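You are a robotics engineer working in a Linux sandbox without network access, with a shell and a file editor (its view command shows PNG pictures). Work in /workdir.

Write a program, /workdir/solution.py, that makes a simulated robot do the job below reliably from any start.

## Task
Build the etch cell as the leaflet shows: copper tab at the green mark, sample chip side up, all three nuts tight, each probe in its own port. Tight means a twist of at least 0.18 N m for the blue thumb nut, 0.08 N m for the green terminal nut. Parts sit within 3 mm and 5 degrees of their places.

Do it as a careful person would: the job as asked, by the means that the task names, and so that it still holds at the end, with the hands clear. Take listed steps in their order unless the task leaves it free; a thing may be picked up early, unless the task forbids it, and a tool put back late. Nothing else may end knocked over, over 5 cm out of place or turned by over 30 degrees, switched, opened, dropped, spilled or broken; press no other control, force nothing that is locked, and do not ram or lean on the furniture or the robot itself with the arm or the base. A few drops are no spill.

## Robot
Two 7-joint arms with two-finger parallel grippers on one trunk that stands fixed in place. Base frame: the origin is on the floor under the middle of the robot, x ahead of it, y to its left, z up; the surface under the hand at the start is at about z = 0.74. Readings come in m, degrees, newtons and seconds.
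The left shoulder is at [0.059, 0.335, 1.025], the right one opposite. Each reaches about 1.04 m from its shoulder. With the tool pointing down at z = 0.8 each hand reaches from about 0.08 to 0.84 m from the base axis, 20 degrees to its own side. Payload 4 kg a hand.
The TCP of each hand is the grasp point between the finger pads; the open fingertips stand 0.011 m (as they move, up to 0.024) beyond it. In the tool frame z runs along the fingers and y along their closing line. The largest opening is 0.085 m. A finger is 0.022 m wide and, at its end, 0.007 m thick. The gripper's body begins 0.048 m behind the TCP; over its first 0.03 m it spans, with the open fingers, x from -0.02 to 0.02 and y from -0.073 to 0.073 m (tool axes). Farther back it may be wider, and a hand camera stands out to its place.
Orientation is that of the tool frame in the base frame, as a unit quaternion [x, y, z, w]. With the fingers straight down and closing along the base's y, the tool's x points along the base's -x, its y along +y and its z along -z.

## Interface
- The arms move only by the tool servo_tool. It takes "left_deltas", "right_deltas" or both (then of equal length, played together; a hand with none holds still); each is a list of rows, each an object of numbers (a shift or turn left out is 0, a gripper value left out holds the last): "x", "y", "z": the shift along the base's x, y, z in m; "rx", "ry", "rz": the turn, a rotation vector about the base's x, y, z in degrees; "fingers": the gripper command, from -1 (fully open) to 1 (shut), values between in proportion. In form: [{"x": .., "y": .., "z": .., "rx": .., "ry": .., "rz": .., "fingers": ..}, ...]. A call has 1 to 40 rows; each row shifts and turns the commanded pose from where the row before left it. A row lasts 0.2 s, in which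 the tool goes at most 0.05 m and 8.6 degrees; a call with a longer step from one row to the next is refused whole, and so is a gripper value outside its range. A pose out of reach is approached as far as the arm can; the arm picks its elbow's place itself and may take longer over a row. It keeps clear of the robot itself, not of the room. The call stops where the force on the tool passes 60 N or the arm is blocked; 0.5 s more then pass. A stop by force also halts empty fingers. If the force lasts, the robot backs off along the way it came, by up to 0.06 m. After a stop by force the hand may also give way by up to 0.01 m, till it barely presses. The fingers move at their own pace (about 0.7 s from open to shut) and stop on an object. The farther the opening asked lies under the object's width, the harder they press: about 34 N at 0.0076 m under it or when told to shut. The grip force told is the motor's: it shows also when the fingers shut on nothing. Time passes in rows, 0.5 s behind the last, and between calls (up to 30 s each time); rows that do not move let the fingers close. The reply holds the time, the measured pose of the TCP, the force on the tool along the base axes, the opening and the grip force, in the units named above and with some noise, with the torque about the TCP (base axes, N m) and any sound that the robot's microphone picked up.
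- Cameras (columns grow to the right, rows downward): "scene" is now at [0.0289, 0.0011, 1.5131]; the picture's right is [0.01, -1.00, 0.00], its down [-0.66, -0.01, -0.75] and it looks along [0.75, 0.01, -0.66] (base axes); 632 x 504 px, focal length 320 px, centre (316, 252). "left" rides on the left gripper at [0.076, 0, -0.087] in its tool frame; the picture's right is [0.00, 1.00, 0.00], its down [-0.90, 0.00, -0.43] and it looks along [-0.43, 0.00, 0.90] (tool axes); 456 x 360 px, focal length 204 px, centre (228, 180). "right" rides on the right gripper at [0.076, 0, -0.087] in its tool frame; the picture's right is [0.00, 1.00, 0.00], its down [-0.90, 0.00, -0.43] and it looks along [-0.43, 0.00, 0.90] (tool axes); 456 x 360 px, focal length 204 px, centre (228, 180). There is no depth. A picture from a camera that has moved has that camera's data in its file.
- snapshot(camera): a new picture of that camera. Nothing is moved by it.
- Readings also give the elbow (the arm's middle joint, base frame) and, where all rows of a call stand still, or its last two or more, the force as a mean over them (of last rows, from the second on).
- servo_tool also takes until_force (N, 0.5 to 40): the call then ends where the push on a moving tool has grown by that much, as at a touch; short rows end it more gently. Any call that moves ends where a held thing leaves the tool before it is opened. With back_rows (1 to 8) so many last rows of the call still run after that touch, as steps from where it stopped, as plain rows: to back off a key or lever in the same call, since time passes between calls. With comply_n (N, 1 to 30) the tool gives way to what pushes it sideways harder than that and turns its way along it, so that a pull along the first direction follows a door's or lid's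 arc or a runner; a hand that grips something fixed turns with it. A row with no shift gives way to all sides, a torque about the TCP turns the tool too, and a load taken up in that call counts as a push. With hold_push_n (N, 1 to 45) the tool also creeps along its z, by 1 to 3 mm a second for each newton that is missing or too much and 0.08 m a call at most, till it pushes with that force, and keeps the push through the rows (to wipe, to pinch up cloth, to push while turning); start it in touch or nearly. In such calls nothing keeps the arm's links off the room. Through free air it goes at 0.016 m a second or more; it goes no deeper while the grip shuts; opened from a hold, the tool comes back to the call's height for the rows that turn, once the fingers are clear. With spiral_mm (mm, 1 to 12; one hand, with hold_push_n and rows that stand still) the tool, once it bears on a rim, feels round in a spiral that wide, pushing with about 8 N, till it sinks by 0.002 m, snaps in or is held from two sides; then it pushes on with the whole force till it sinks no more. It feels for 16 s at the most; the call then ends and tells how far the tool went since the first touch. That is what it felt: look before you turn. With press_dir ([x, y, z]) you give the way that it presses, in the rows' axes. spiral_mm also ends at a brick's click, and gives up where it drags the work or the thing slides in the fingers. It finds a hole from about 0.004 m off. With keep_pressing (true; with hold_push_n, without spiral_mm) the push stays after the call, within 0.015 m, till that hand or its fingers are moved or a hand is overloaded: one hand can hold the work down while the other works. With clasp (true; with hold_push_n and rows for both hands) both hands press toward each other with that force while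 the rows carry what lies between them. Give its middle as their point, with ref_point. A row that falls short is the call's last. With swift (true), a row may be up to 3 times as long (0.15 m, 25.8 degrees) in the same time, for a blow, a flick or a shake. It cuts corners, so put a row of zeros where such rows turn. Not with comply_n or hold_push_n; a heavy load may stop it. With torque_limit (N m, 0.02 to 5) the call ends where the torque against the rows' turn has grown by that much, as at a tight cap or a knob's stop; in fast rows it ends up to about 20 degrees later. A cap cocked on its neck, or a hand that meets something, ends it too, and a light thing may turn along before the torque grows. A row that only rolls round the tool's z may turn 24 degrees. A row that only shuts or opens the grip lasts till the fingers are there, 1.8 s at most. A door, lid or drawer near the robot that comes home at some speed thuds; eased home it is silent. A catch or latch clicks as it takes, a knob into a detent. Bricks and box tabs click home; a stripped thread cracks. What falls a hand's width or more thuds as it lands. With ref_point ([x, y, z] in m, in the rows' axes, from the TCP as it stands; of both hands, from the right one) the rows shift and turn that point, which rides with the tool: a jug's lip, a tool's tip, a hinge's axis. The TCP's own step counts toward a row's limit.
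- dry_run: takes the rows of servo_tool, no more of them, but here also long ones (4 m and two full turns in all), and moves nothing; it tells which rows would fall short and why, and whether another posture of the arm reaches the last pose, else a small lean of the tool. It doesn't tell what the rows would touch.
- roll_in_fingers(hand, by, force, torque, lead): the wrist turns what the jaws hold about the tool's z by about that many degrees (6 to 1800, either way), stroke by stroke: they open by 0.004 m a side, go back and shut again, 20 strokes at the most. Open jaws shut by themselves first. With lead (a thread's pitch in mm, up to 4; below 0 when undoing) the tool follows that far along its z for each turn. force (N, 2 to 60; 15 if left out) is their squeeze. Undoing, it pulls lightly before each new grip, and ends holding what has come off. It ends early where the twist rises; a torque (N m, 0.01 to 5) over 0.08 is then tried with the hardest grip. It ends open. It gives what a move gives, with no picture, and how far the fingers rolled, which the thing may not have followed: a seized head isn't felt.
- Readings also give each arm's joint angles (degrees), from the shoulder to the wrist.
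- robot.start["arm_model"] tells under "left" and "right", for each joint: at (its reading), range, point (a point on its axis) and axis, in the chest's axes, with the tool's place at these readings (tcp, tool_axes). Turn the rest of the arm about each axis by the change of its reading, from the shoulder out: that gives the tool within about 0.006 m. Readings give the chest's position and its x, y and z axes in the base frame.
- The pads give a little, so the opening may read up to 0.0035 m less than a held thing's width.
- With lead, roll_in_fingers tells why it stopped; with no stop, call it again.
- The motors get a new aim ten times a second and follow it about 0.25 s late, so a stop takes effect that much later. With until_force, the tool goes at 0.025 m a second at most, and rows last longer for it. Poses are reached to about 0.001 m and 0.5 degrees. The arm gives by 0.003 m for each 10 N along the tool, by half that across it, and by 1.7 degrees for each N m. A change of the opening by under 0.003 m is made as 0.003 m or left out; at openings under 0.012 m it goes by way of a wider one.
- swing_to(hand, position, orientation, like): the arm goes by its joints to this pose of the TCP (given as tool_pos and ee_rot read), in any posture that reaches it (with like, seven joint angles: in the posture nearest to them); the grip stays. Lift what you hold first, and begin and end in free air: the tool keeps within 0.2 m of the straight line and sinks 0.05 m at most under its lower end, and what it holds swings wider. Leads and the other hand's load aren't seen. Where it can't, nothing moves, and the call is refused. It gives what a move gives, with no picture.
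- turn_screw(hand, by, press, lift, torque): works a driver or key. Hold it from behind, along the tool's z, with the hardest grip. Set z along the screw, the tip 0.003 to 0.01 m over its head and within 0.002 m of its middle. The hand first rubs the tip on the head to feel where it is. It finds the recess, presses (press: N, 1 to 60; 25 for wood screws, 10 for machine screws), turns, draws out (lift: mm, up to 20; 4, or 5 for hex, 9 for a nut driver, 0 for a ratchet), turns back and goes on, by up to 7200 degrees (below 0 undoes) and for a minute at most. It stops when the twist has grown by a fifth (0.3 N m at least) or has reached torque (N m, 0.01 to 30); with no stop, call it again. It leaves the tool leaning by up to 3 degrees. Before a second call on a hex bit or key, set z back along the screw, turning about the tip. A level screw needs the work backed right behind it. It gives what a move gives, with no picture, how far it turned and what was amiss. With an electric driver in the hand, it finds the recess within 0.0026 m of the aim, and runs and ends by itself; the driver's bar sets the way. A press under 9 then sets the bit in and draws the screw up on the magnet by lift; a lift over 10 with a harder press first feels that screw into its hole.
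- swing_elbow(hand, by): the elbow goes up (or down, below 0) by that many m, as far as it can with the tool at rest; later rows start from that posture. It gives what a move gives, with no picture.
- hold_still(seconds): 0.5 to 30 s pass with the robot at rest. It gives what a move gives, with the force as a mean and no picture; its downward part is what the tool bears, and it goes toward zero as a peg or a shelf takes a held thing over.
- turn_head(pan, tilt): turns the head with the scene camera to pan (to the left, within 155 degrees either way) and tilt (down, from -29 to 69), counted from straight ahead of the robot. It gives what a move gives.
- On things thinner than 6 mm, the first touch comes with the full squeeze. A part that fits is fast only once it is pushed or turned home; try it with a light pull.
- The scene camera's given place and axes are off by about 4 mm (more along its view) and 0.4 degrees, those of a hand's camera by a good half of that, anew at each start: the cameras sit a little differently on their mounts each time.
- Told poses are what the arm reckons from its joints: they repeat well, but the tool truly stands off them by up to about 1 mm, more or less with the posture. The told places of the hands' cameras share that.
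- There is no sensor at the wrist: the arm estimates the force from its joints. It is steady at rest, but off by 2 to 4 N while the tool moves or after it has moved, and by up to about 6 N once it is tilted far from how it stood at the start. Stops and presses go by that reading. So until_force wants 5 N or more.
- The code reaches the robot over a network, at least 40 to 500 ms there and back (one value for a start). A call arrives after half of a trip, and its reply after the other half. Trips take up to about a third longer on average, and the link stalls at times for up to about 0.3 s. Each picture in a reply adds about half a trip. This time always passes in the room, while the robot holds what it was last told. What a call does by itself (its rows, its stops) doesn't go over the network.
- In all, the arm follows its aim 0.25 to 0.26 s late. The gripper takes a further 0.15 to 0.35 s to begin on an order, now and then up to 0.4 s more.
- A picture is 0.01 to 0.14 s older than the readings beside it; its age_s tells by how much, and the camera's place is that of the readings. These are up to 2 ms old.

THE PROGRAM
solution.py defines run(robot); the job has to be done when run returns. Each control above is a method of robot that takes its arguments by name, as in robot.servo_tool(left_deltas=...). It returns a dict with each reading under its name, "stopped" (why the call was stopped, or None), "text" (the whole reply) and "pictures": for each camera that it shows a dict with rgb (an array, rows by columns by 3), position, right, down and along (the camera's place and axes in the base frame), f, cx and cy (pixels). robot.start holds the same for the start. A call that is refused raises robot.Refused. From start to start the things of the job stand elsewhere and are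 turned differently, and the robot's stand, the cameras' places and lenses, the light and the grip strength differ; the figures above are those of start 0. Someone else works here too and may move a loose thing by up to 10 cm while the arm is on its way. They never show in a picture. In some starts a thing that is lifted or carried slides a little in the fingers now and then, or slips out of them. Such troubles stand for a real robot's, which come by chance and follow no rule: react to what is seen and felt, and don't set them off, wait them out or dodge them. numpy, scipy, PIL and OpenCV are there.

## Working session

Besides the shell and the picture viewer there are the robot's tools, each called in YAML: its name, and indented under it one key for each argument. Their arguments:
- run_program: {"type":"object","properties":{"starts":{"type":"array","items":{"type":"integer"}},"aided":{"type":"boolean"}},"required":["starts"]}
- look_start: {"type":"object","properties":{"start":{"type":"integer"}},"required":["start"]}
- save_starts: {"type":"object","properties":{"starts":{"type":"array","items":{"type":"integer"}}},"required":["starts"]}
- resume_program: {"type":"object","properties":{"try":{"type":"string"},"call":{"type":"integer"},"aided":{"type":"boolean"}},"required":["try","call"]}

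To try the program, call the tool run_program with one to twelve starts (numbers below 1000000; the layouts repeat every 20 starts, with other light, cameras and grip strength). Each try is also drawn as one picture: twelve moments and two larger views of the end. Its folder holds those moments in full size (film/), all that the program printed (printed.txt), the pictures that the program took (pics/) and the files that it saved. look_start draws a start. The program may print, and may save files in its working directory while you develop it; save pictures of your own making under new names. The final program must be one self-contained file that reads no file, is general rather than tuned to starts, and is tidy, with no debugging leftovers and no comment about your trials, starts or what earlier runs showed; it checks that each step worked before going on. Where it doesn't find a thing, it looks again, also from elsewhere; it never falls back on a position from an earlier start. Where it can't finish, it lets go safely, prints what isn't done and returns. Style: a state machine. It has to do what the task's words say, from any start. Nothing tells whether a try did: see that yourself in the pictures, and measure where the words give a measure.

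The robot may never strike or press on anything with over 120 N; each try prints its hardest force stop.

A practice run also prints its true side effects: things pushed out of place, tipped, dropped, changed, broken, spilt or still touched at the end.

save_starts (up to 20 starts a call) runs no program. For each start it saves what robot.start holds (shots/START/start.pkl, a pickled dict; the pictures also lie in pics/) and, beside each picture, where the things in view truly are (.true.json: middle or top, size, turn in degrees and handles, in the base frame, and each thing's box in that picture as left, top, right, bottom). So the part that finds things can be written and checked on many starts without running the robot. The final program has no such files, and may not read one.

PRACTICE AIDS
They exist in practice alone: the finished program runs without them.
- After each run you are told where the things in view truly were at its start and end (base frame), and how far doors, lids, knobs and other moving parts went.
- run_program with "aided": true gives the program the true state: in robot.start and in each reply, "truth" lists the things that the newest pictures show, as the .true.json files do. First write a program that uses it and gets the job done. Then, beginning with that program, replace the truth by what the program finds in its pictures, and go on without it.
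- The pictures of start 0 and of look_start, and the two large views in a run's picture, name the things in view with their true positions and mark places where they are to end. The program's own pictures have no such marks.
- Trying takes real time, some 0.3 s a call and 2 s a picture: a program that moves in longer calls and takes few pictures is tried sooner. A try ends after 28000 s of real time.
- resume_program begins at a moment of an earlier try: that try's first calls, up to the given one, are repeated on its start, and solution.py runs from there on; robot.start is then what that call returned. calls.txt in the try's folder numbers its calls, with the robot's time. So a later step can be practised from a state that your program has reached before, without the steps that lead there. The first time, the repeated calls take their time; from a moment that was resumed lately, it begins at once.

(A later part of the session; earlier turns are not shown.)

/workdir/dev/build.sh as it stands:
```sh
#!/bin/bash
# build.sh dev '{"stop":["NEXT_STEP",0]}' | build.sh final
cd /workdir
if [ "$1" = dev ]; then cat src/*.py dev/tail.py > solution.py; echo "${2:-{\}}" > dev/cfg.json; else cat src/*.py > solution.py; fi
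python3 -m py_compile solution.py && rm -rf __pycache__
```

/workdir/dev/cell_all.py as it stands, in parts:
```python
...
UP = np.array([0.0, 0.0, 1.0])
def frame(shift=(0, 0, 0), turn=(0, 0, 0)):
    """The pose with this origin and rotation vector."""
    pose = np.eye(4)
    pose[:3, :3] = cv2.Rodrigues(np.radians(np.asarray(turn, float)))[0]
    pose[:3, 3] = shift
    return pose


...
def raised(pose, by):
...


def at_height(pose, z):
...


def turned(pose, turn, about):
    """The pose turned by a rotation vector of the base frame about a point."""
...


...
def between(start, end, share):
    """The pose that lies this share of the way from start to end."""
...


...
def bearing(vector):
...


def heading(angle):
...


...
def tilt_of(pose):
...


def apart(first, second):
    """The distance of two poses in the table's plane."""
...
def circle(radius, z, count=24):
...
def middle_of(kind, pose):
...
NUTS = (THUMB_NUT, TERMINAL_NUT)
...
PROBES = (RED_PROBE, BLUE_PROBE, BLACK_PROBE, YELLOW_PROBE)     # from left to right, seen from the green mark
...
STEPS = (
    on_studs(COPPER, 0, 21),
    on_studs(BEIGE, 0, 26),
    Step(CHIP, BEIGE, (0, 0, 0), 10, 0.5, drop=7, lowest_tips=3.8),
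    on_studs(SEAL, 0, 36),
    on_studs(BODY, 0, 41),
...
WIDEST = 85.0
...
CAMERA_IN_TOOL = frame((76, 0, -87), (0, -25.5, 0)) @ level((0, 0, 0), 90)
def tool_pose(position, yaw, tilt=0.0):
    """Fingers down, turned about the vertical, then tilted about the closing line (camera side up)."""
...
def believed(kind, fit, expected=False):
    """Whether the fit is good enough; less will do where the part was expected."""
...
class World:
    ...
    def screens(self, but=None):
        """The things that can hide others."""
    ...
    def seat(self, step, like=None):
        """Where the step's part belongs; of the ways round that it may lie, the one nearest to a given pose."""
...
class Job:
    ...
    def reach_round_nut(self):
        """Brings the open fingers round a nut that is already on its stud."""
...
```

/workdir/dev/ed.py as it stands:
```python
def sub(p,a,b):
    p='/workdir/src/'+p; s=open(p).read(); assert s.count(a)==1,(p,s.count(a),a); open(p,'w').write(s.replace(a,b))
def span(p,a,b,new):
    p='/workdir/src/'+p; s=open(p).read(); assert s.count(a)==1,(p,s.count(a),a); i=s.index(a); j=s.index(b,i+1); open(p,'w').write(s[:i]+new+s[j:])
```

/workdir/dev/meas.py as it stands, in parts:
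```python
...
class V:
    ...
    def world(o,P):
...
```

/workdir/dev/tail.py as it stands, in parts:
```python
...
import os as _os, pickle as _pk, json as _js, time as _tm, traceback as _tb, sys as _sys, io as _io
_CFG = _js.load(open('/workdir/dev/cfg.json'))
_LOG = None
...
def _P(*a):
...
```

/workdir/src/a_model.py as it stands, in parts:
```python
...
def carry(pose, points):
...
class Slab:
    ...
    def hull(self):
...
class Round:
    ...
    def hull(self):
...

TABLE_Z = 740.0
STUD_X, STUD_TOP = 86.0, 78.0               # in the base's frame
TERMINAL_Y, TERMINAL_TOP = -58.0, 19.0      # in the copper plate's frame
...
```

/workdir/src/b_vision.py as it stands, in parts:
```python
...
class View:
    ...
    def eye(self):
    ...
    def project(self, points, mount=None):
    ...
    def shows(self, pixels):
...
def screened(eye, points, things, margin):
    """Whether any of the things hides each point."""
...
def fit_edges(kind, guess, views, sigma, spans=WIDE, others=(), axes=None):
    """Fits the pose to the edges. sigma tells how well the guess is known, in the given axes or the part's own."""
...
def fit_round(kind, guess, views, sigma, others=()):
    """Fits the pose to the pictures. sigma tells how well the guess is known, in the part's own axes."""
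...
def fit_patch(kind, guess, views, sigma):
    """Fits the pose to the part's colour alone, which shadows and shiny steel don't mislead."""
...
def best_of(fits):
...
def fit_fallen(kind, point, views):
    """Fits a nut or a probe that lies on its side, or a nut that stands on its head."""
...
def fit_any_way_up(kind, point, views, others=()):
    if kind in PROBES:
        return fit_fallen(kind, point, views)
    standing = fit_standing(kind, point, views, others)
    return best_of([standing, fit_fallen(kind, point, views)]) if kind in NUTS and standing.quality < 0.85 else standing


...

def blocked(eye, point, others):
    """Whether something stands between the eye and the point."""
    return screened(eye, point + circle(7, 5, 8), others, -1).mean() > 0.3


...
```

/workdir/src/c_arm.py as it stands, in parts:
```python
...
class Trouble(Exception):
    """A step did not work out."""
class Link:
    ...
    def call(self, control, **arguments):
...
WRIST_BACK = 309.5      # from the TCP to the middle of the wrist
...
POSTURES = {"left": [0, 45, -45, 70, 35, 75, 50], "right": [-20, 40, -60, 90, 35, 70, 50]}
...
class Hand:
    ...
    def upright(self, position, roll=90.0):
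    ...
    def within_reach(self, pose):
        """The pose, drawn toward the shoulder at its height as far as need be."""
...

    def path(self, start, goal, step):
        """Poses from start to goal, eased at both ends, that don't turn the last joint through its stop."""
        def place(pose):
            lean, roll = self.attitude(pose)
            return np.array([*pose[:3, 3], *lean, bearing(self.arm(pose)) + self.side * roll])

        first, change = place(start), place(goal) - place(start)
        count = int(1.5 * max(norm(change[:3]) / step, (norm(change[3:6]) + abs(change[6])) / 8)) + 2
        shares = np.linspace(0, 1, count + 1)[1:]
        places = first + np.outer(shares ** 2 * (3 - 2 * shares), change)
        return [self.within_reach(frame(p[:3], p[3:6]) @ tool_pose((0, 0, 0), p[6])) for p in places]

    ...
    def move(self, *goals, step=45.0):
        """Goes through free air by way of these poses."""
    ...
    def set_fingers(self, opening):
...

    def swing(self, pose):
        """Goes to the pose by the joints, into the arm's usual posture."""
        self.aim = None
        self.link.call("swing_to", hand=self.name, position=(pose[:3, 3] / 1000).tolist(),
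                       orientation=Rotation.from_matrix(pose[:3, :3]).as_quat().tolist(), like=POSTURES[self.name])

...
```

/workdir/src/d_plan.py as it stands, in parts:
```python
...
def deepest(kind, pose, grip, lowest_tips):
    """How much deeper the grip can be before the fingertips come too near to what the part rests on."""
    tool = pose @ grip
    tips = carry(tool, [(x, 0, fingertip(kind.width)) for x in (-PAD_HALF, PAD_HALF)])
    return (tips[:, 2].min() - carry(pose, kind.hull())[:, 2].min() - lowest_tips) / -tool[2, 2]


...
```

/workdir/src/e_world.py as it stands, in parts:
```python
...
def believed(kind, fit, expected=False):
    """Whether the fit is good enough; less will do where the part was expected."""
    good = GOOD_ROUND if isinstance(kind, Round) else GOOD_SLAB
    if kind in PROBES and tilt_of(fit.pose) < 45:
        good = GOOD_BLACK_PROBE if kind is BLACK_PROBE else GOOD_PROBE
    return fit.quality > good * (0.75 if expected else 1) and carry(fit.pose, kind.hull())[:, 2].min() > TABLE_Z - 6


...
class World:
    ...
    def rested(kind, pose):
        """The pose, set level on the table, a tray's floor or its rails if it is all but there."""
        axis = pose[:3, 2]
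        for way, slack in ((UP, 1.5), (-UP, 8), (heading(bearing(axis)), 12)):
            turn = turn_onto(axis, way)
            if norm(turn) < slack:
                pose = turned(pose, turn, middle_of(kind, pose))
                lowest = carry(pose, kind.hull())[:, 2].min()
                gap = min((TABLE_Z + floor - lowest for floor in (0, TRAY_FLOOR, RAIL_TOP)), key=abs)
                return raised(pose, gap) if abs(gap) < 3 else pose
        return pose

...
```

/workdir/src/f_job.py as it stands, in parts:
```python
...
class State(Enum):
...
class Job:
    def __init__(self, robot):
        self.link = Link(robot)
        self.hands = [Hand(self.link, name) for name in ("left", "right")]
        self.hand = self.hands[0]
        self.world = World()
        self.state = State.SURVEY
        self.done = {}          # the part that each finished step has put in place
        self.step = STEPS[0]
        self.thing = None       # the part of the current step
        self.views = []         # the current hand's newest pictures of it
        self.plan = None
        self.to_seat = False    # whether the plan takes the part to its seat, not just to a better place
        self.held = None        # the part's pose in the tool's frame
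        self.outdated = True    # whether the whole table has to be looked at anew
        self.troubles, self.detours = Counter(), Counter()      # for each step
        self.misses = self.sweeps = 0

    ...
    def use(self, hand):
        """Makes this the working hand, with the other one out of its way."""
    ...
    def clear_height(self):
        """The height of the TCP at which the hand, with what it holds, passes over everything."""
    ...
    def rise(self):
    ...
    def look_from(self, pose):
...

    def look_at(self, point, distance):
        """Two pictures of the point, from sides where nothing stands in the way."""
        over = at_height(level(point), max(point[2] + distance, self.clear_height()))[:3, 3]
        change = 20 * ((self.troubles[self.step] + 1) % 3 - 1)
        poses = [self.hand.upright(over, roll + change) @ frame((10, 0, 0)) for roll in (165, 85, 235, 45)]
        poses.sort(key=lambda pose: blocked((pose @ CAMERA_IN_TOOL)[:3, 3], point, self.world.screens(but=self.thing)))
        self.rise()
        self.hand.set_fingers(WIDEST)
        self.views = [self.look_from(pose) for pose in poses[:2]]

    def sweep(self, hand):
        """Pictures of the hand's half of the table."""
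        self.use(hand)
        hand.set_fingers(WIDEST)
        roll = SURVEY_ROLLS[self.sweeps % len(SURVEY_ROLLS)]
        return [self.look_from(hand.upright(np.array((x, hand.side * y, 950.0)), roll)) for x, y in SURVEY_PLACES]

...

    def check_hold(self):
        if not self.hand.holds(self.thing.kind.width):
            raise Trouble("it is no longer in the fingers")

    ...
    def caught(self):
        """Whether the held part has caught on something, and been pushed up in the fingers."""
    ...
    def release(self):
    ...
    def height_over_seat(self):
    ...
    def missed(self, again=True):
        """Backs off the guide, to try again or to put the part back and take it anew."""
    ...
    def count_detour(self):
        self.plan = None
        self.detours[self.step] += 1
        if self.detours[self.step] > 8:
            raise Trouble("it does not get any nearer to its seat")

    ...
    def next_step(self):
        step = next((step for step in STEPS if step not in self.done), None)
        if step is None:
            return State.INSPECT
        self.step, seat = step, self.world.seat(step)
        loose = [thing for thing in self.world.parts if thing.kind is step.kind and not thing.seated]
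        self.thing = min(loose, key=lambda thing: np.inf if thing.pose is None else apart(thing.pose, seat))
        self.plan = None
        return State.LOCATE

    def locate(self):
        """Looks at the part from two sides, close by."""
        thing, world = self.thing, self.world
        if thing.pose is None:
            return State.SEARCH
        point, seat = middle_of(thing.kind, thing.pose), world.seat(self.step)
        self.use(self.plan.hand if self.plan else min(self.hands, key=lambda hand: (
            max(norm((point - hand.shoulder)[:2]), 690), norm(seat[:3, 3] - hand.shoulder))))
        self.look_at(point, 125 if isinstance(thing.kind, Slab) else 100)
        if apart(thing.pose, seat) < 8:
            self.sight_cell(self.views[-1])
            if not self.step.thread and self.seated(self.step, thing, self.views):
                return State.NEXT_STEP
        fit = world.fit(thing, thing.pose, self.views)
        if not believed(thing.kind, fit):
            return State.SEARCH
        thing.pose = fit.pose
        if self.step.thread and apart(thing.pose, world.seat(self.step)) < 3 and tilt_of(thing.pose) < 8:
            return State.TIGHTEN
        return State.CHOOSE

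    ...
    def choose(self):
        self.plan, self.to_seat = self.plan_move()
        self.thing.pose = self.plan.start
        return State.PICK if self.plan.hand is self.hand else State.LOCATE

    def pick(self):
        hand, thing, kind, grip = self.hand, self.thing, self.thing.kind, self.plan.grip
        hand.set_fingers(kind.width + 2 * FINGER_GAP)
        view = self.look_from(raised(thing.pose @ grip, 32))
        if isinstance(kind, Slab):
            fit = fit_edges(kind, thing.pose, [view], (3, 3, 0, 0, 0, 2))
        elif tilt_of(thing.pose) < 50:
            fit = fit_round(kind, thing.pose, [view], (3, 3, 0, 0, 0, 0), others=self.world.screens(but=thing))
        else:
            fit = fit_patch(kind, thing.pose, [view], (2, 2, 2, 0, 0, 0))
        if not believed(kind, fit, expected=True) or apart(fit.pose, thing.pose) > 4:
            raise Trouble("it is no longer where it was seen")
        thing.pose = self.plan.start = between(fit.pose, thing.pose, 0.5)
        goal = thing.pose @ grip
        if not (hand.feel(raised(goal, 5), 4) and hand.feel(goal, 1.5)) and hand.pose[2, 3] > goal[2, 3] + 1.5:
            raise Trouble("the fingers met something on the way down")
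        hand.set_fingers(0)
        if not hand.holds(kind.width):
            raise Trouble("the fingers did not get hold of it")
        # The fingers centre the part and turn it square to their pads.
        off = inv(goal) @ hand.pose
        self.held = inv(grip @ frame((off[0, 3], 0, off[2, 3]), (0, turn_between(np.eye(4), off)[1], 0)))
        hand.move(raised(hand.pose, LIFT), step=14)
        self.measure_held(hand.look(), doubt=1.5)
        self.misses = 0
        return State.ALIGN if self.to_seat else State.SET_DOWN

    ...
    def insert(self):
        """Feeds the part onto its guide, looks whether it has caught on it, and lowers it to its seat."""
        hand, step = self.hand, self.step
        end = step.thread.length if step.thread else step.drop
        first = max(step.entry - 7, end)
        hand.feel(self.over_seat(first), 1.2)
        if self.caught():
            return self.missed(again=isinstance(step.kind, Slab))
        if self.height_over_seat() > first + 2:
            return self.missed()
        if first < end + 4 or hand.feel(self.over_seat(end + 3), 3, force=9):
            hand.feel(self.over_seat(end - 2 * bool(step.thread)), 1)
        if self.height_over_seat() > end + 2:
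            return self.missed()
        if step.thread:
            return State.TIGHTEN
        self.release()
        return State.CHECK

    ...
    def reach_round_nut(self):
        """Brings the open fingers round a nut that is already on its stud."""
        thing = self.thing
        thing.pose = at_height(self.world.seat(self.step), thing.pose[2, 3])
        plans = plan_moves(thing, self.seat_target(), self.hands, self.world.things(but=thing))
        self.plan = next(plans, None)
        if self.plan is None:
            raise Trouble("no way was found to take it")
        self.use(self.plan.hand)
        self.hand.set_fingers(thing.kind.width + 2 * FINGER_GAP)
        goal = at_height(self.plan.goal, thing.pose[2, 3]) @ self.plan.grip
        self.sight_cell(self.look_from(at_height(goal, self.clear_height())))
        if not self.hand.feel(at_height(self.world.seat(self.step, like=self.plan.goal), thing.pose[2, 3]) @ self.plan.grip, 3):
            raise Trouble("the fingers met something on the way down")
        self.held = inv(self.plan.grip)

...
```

View /workdir/pics/a.png

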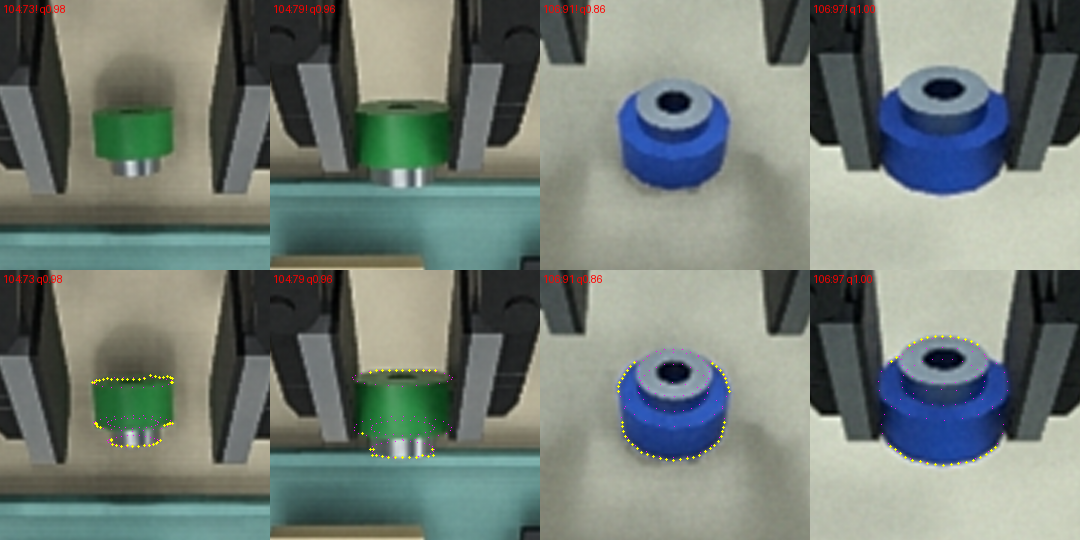

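```bash
cd /workdir/dev; cat > /tmp/e5.py <<'EOF'
import sys; sys.path.insert(0,'/workdir/dev')
from ed import *
sub('c_arm.py','''    def path(self, start''','''    def facing(self, point, distance, roll):
        """The tool pointing down at the point from this far, and leaning outward if the arm is short of it."""
        pose = self.upright(point + distance * UP, roll) @ frame((10, 0, 0))
        lean = np.degrees(min(apart(pose, self.within_reach(pose)) / (distance + WRIST_BACK), 0.3))
        return self.within_reach(turned(pose, lean * np.cross(heading(bearing(point - self.shoulder)), UP), point))

    def path(self, start''')
span('c_arm.py','    def swing(self','\n\n\n','''    def spiral(self):
        """Feels round for the hole that the held part has just missed, and lets the part down into it."""
        self.aim = None
        self.link.call("servo_tool", **{f"{self.name}_deltas": [{}] * 3}, hold_push_n=5, spiral_mm=4, press_dir=[0, 0, -1])

    def park(self):
        """Goes out of the other hand's way; if it can, by the joints and into the arm's usual posture."""
        pose = tool_pose((420, self.side * 520, 980), self.side * 90)
        if self.parked:
            return
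        try:
            self.link.call("swing_to", hand=self.name, position=(pose[:3, 3] / 1000).tolist(),
                           orientation=Rotation.from_matrix(pose[:3, :3]).as_quat().tolist(), like=POSTURES[self.name])
            self.aim = None
        except Trouble:
            self.move(pose)
        self.parked = True''') if False else None
s=open('/workdir/src/c_arm.py').read(); i=s.index('    def swing(self')
open('/workdir/src/c_arm.py','w').write(s[:i]+'''    def spiral(self):
        """Feels round for the hole that the held part has just missed, and lets the part down into it."""
        self.aim = None
        self.link.call("servo_tool", **{f"{self.name}_deltas": [{}] * 3}, hold_push_n=5, spiral_mm=4, press_dir=[0, 0, -1])

    def park(self):
        """Goes out of the other hand's way; if it can, by the joints and into the arm's usual posture."""
        if self.parked:
            return
        pose = tool_pose((420, self.side * 520, 980), self.side * 90)
        try:
            self.link.call("swing_to", hand=self.name, position=(pose[:3, 3] / 1000).tolist(),
                           orientation=Rotation.from_matrix(pose[:3, :3]).as_quat().tolist(), like=POSTURES[self.name])
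            self.aim = None
        except Trouble:
            self.move(pose)
        self.parked = True
''')
span('b_vision.py','def blocked(eye','\n\n# ----','''def hidden_share(eye, point, others):
    """How much of the point's surroundings other things hide from the eye."""
    return screened(eye, point + circle(10, 4, 12), others, -1).mean()


def nearest_views(views, point, others):
    """Up to three of the views that show the point and its surroundings, the nearest first."""
    showing = [view for view in views if view.shows(view.project(point + circle(12, 0, 8))).all()]
    shares = [hidden_share(view.eye, point, others) for view in showing]
    clear = [view for view, share in zip(showing, shares) if share < min(shares) + 0.3]
    return sorted(clear, key=lambda view: norm(view.eye - point))[:3]
''')
sub('b_vision.py','''    return best_of([standing, fit_fallen(kind, point, views)]) if kind in NUTS and standing.quality < 0.85 else standing
''','''    if kind not in NUTS or standing.quality > 0.85 and tilt_of(standing.pose) < 5:
        return standing
    return best_of([standing, fit_fallen(kind, point, views)])
''')
span('f_job.py','    def look_at(self','    def sweep(','''    def look_at(self, point, distance):
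        """Two pictures of the point, from the sides where least stands in the way. Each new try varies them."""
        distance, others = max(distance, self.clear_height() - point[2]), self.world.screens(but=self.thing)
        change = 20 * ((self.troubles[self.step] + self.detours[self.step] + 1) % 3 - 1)
        poses = [self.hand.facing(point, distance, roll + change) for roll in (165, 85, 235, 45)]
        poses.sort(key=lambda pose: hidden_share((pose @ CAMERA_IN_TOOL)[:3, 3], point, others) // 0.2)
        self.rise()
        self.hand.set_fingers(WIDEST)
        self.views = [self.look_from(pose) for pose in poses[:2]]

''')
sub('f_job.py','''        self.use(self.plan.hand if self.plan else min(self.hands, key=lambda hand: (
            max(norm((point - hand.shoulder)[:2]), 690), norm(seat[:3, 3] - hand.shoulder))))
''','''        self.use(min(self.hands, key=lambda hand: (max(norm((point - hand.shoulder)[:2]), 690), norm(seat[:3, 3] - hand.shoulder))))
''')
sub('f_job.py','''        return State.PICK if self.plan.hand is self.hand else State.LOCATE
''','''        self.use(self.plan.hand)
        return State.PICK
''')
span('f_job.py','''        view = self.look_from(raised(thing.pose @ grip, 32))''','''        goal = thing.pose @ grip
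        if not''','''        self.sight_before_pick(self.look_from(raised(thing.pose @ grip, 32)))
''')
sub('f_job.py','''    def check_hold(self):''','''    def sight_before_pick(self, view):
        """Makes sure that the part is still there, if this view can tell."""
        thing, kind, others = self.thing, self.thing.kind, self.world.screens(but=self.thing)
        if isinstance(kind, Slab):
            fit = fit_edges(kind, thing.pose, [view], (3, 3, 0, 0, 0, 2))
        elif hidden_share(view.eye, middle_of(kind, thing.pose), others) > 0.2:
            return
        elif tilt_of(thing.pose) < 50:
            fit = fit_round(kind, thing.pose, [view], (3, 3, 0, 0, 0, 0), others)
        else:
            fit = fit_patch(kind, thing.pose, [view], (2, 2, 2, 0, 0, 0))
        if not believed(kind, fit, expected=True) or apart(fit.pose, thing.pose) > 4:
            raise Trouble("it is no longer where it was seen")
        thing.pose = self.plan.start = at_height(between(fit.pose, thing.pose, 0.5), thing.pose[2, 3])

    def check_hold(self):''')
sub('f_job.py','''        if self.caught():
''','''        if step.kind in PROBES and self.height_over_seat() > first + 2:
            hand.spiral()
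            if self.height_over_seat() > 2:
                return self.missed()
            self.release()
            return State.CHECK
        if self.caught():
''')
sub('f_job.py','''        self.plan = None
        self.detours[self.step] += 1''','''        self.detours[self.step] += 1''')
EOF
python3 /tmp/e5.py; grep -n "self.plan = None\|\.swing(" ../src/*.py; (timeout 500 python3 t15.py 0 > /tmp/s0.txt 2>&1 &) ; timeout 500 python3 t15.py 1 > /tmp/s1.txt 2>&1; sleep 10; cat /tmp/s0.txt /tmp/s1.txt | sort | cut -c1-220
```

```text
../src/f_job.py:41:        self.plan = None
../src/f_job.py:267:        self.plan = None
101 58 green te true tilt 90 yaw 79 | q0.971 tilt 84 brg 173 err [-0.4  0.   0.3] standing q0.58 t30 1.3s
104 58 green te true tilt 90 yaw 4 | q0.967 tilt 83 brg 90 err [-0.  -0.   0.9] standing q0.77 t37 1.3s
105 80 blue thu true tilt 20 yaw -111 | q0.963 tilt 21 brg 180 err [-0.6 -0.1 -0.2] standing q0.96 t21 1.3s
106 58 green te true tilt 90 yaw 78 | q0.983 tilt 88 brg -13 err [0.1 0.6 1.5] standing q0.64 t38 1.3s
106 94 blue thu true tilt 180 yaw -94 | q0.875 tilt 174 brg 64 err [-0.4 -0.9  1. ] standing q0.63 t25 1.4s
108 58 green te true tilt 26 yaw 81 | q0.969 tilt 71 brg -79 err [-1.7  2.1  1.6] standing q0.94 t22 1.3s
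109 94 orange r true tilt 0 yaw 104 | q0.886 tilt 0 brg 0 err [-0.2 -0.6  1.9] standing q0.89 t0 0.3s
110 58 green te true tilt 90 yaw -171 | q0.962 tilt 89 brg 100 err [-0.  -0.1  1.3] standing q0.75 t29 1.4s
110 94 orange r true tilt 0 yaw 8 | q0.605 tilt 20 brg -121 err [-0.7  0.1  2.8] standing q0.60 t20 0.4s
111 80 blue thu true tilt 19 yaw 56 | q0.962 tilt 64 brg 76 err [-0.8 -3.   1.5] standing q0.94 t21 1.4s
112 58 green te true tilt 90 yaw 99 | q0.970 tilt 88 brg -171 err [ 0.5 -0.5  1.2] standing q0.60 t45 1.3s
112 87 blue thu true tilt 22 yaw -86 | q0.958 tilt 23 brg -155 err [-0.  -0.2  0. ] standing q0.96 t23 1.3s
112 94 orange r true tilt 0 yaw -124 | q0.877 tilt 0 brg 0 err [0.6 0.7 1.8] standing q0.88 t0 0.4s
113 58 green te true tilt 90 yaw -18 | q0.972 tilt 85 brg 70 err [-0.3  0.9  1.4] standing q0.75 t21 1.3s
114 80 blue thu true tilt 19 yaw 87 | q0.959 tilt 65 brg 70 err [-1.1 -2.2  1.7] standing q0.93 t21 1.3s
118 58 green te true tilt 90 yaw -78 | q0.984 tilt 89 brg -167 err [-0.7  0.2  0.5] standing q0.68 t34 1.3s
118 94 blue thu true tilt 90 yaw -12 | q0.951 tilt 88 brg -101 err [-0.1 -0.2  0.2] standing q0.67 t43 1.3s
```

```bash
cd /workdir/dev; cat > /tmp/e6.py <<'EOF'
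import sys; sys.path.insert(0,'/workdir/dev')
from ed import *
sub('b_vision.py','''    if kind not in NUTS or standing.quality > 0.85 and tilt_of(standing.pose) < 5:
        return standing
    return best_of([standing, fit_fallen(kind, point, views)])
''','''    sure = standing.quality > 0.85 and underside(kind, standing.pose) > TABLE_Z - 2.5
    return standing if sure or kind not in NUTS else best_of([standing, fit_fallen(kind, point, views)])
''')
sub('a_model.py','''TABLE_Z = 740.0
''','''def underside(kind, pose):
    return carry(pose, kind.hull())[:, 2].min()


TABLE_Z = 740.0
''')
sub('e_world.py','carry(fit.pose, kind.hull())[:, 2].min() > TABLE_Z - 6','underside(kind, fit.pose) > TABLE_Z - 6')
sub('e_world.py','''                lowest = carry(pose, kind.hull())[:, 2].min()
                gap = min((TABLE_Z + floor - lowest for''','''                gap = min((TABLE_Z + floor - underside(kind, pose) for''')
sub('d_plan.py','carry(pose, kind.hull())[:, 2].min() - lowest_tips','underside(kind, pose) - lowest_tips')
sub('f_job.py','''        self.plan = None
        return State.LOCATE

    def locate''','''        return State.LOCATE

    def locate''')
EOF
python3 /tmp/e6.py; cd ..; dev/build.sh dev '{"troubles":6}'; python3 -m pyflakes solution.py 2>&1 | head
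```

```text
python3.13: No module named pyflakes
```

```bash
cd /workdir/dev; grep -h cwd ../runs/020_start101/log.txt; cat > p5.py <<'EOF'
_ns=Job.next_step; _once=[]
def _next(self):
    if len(self.done)==10 and not _once:
        _once.append(1)
        for step in STEPS[7:9]:
            self.step,self.thing=step,self.done[step]; pose=self.thing.pose
            try:
                self.reach_round_nut(); self.held=None
                for tq in (0.18,0.3):
                    r=self.link.call('roll_in_fingers',hand=self.hand.name,by=90,lead=1.25,torque=tq); self.hand.aim=None
                    _P('RETEST',tq,r['fingers rolled'],r['stopped'])
                self.release(); self.rise()
            except Trouble as e: _P('RETEST trouble',e); self.held=None
            self.thing.pose=pose
    return _ns(self)
Job.next_step=_next
EOF
cd ..; dev/build.sh dev '{"troubles":6,"patch":"/workdir/dev/p5.py"}'
```

```text
cwd /workdir/runs/020_start101
```

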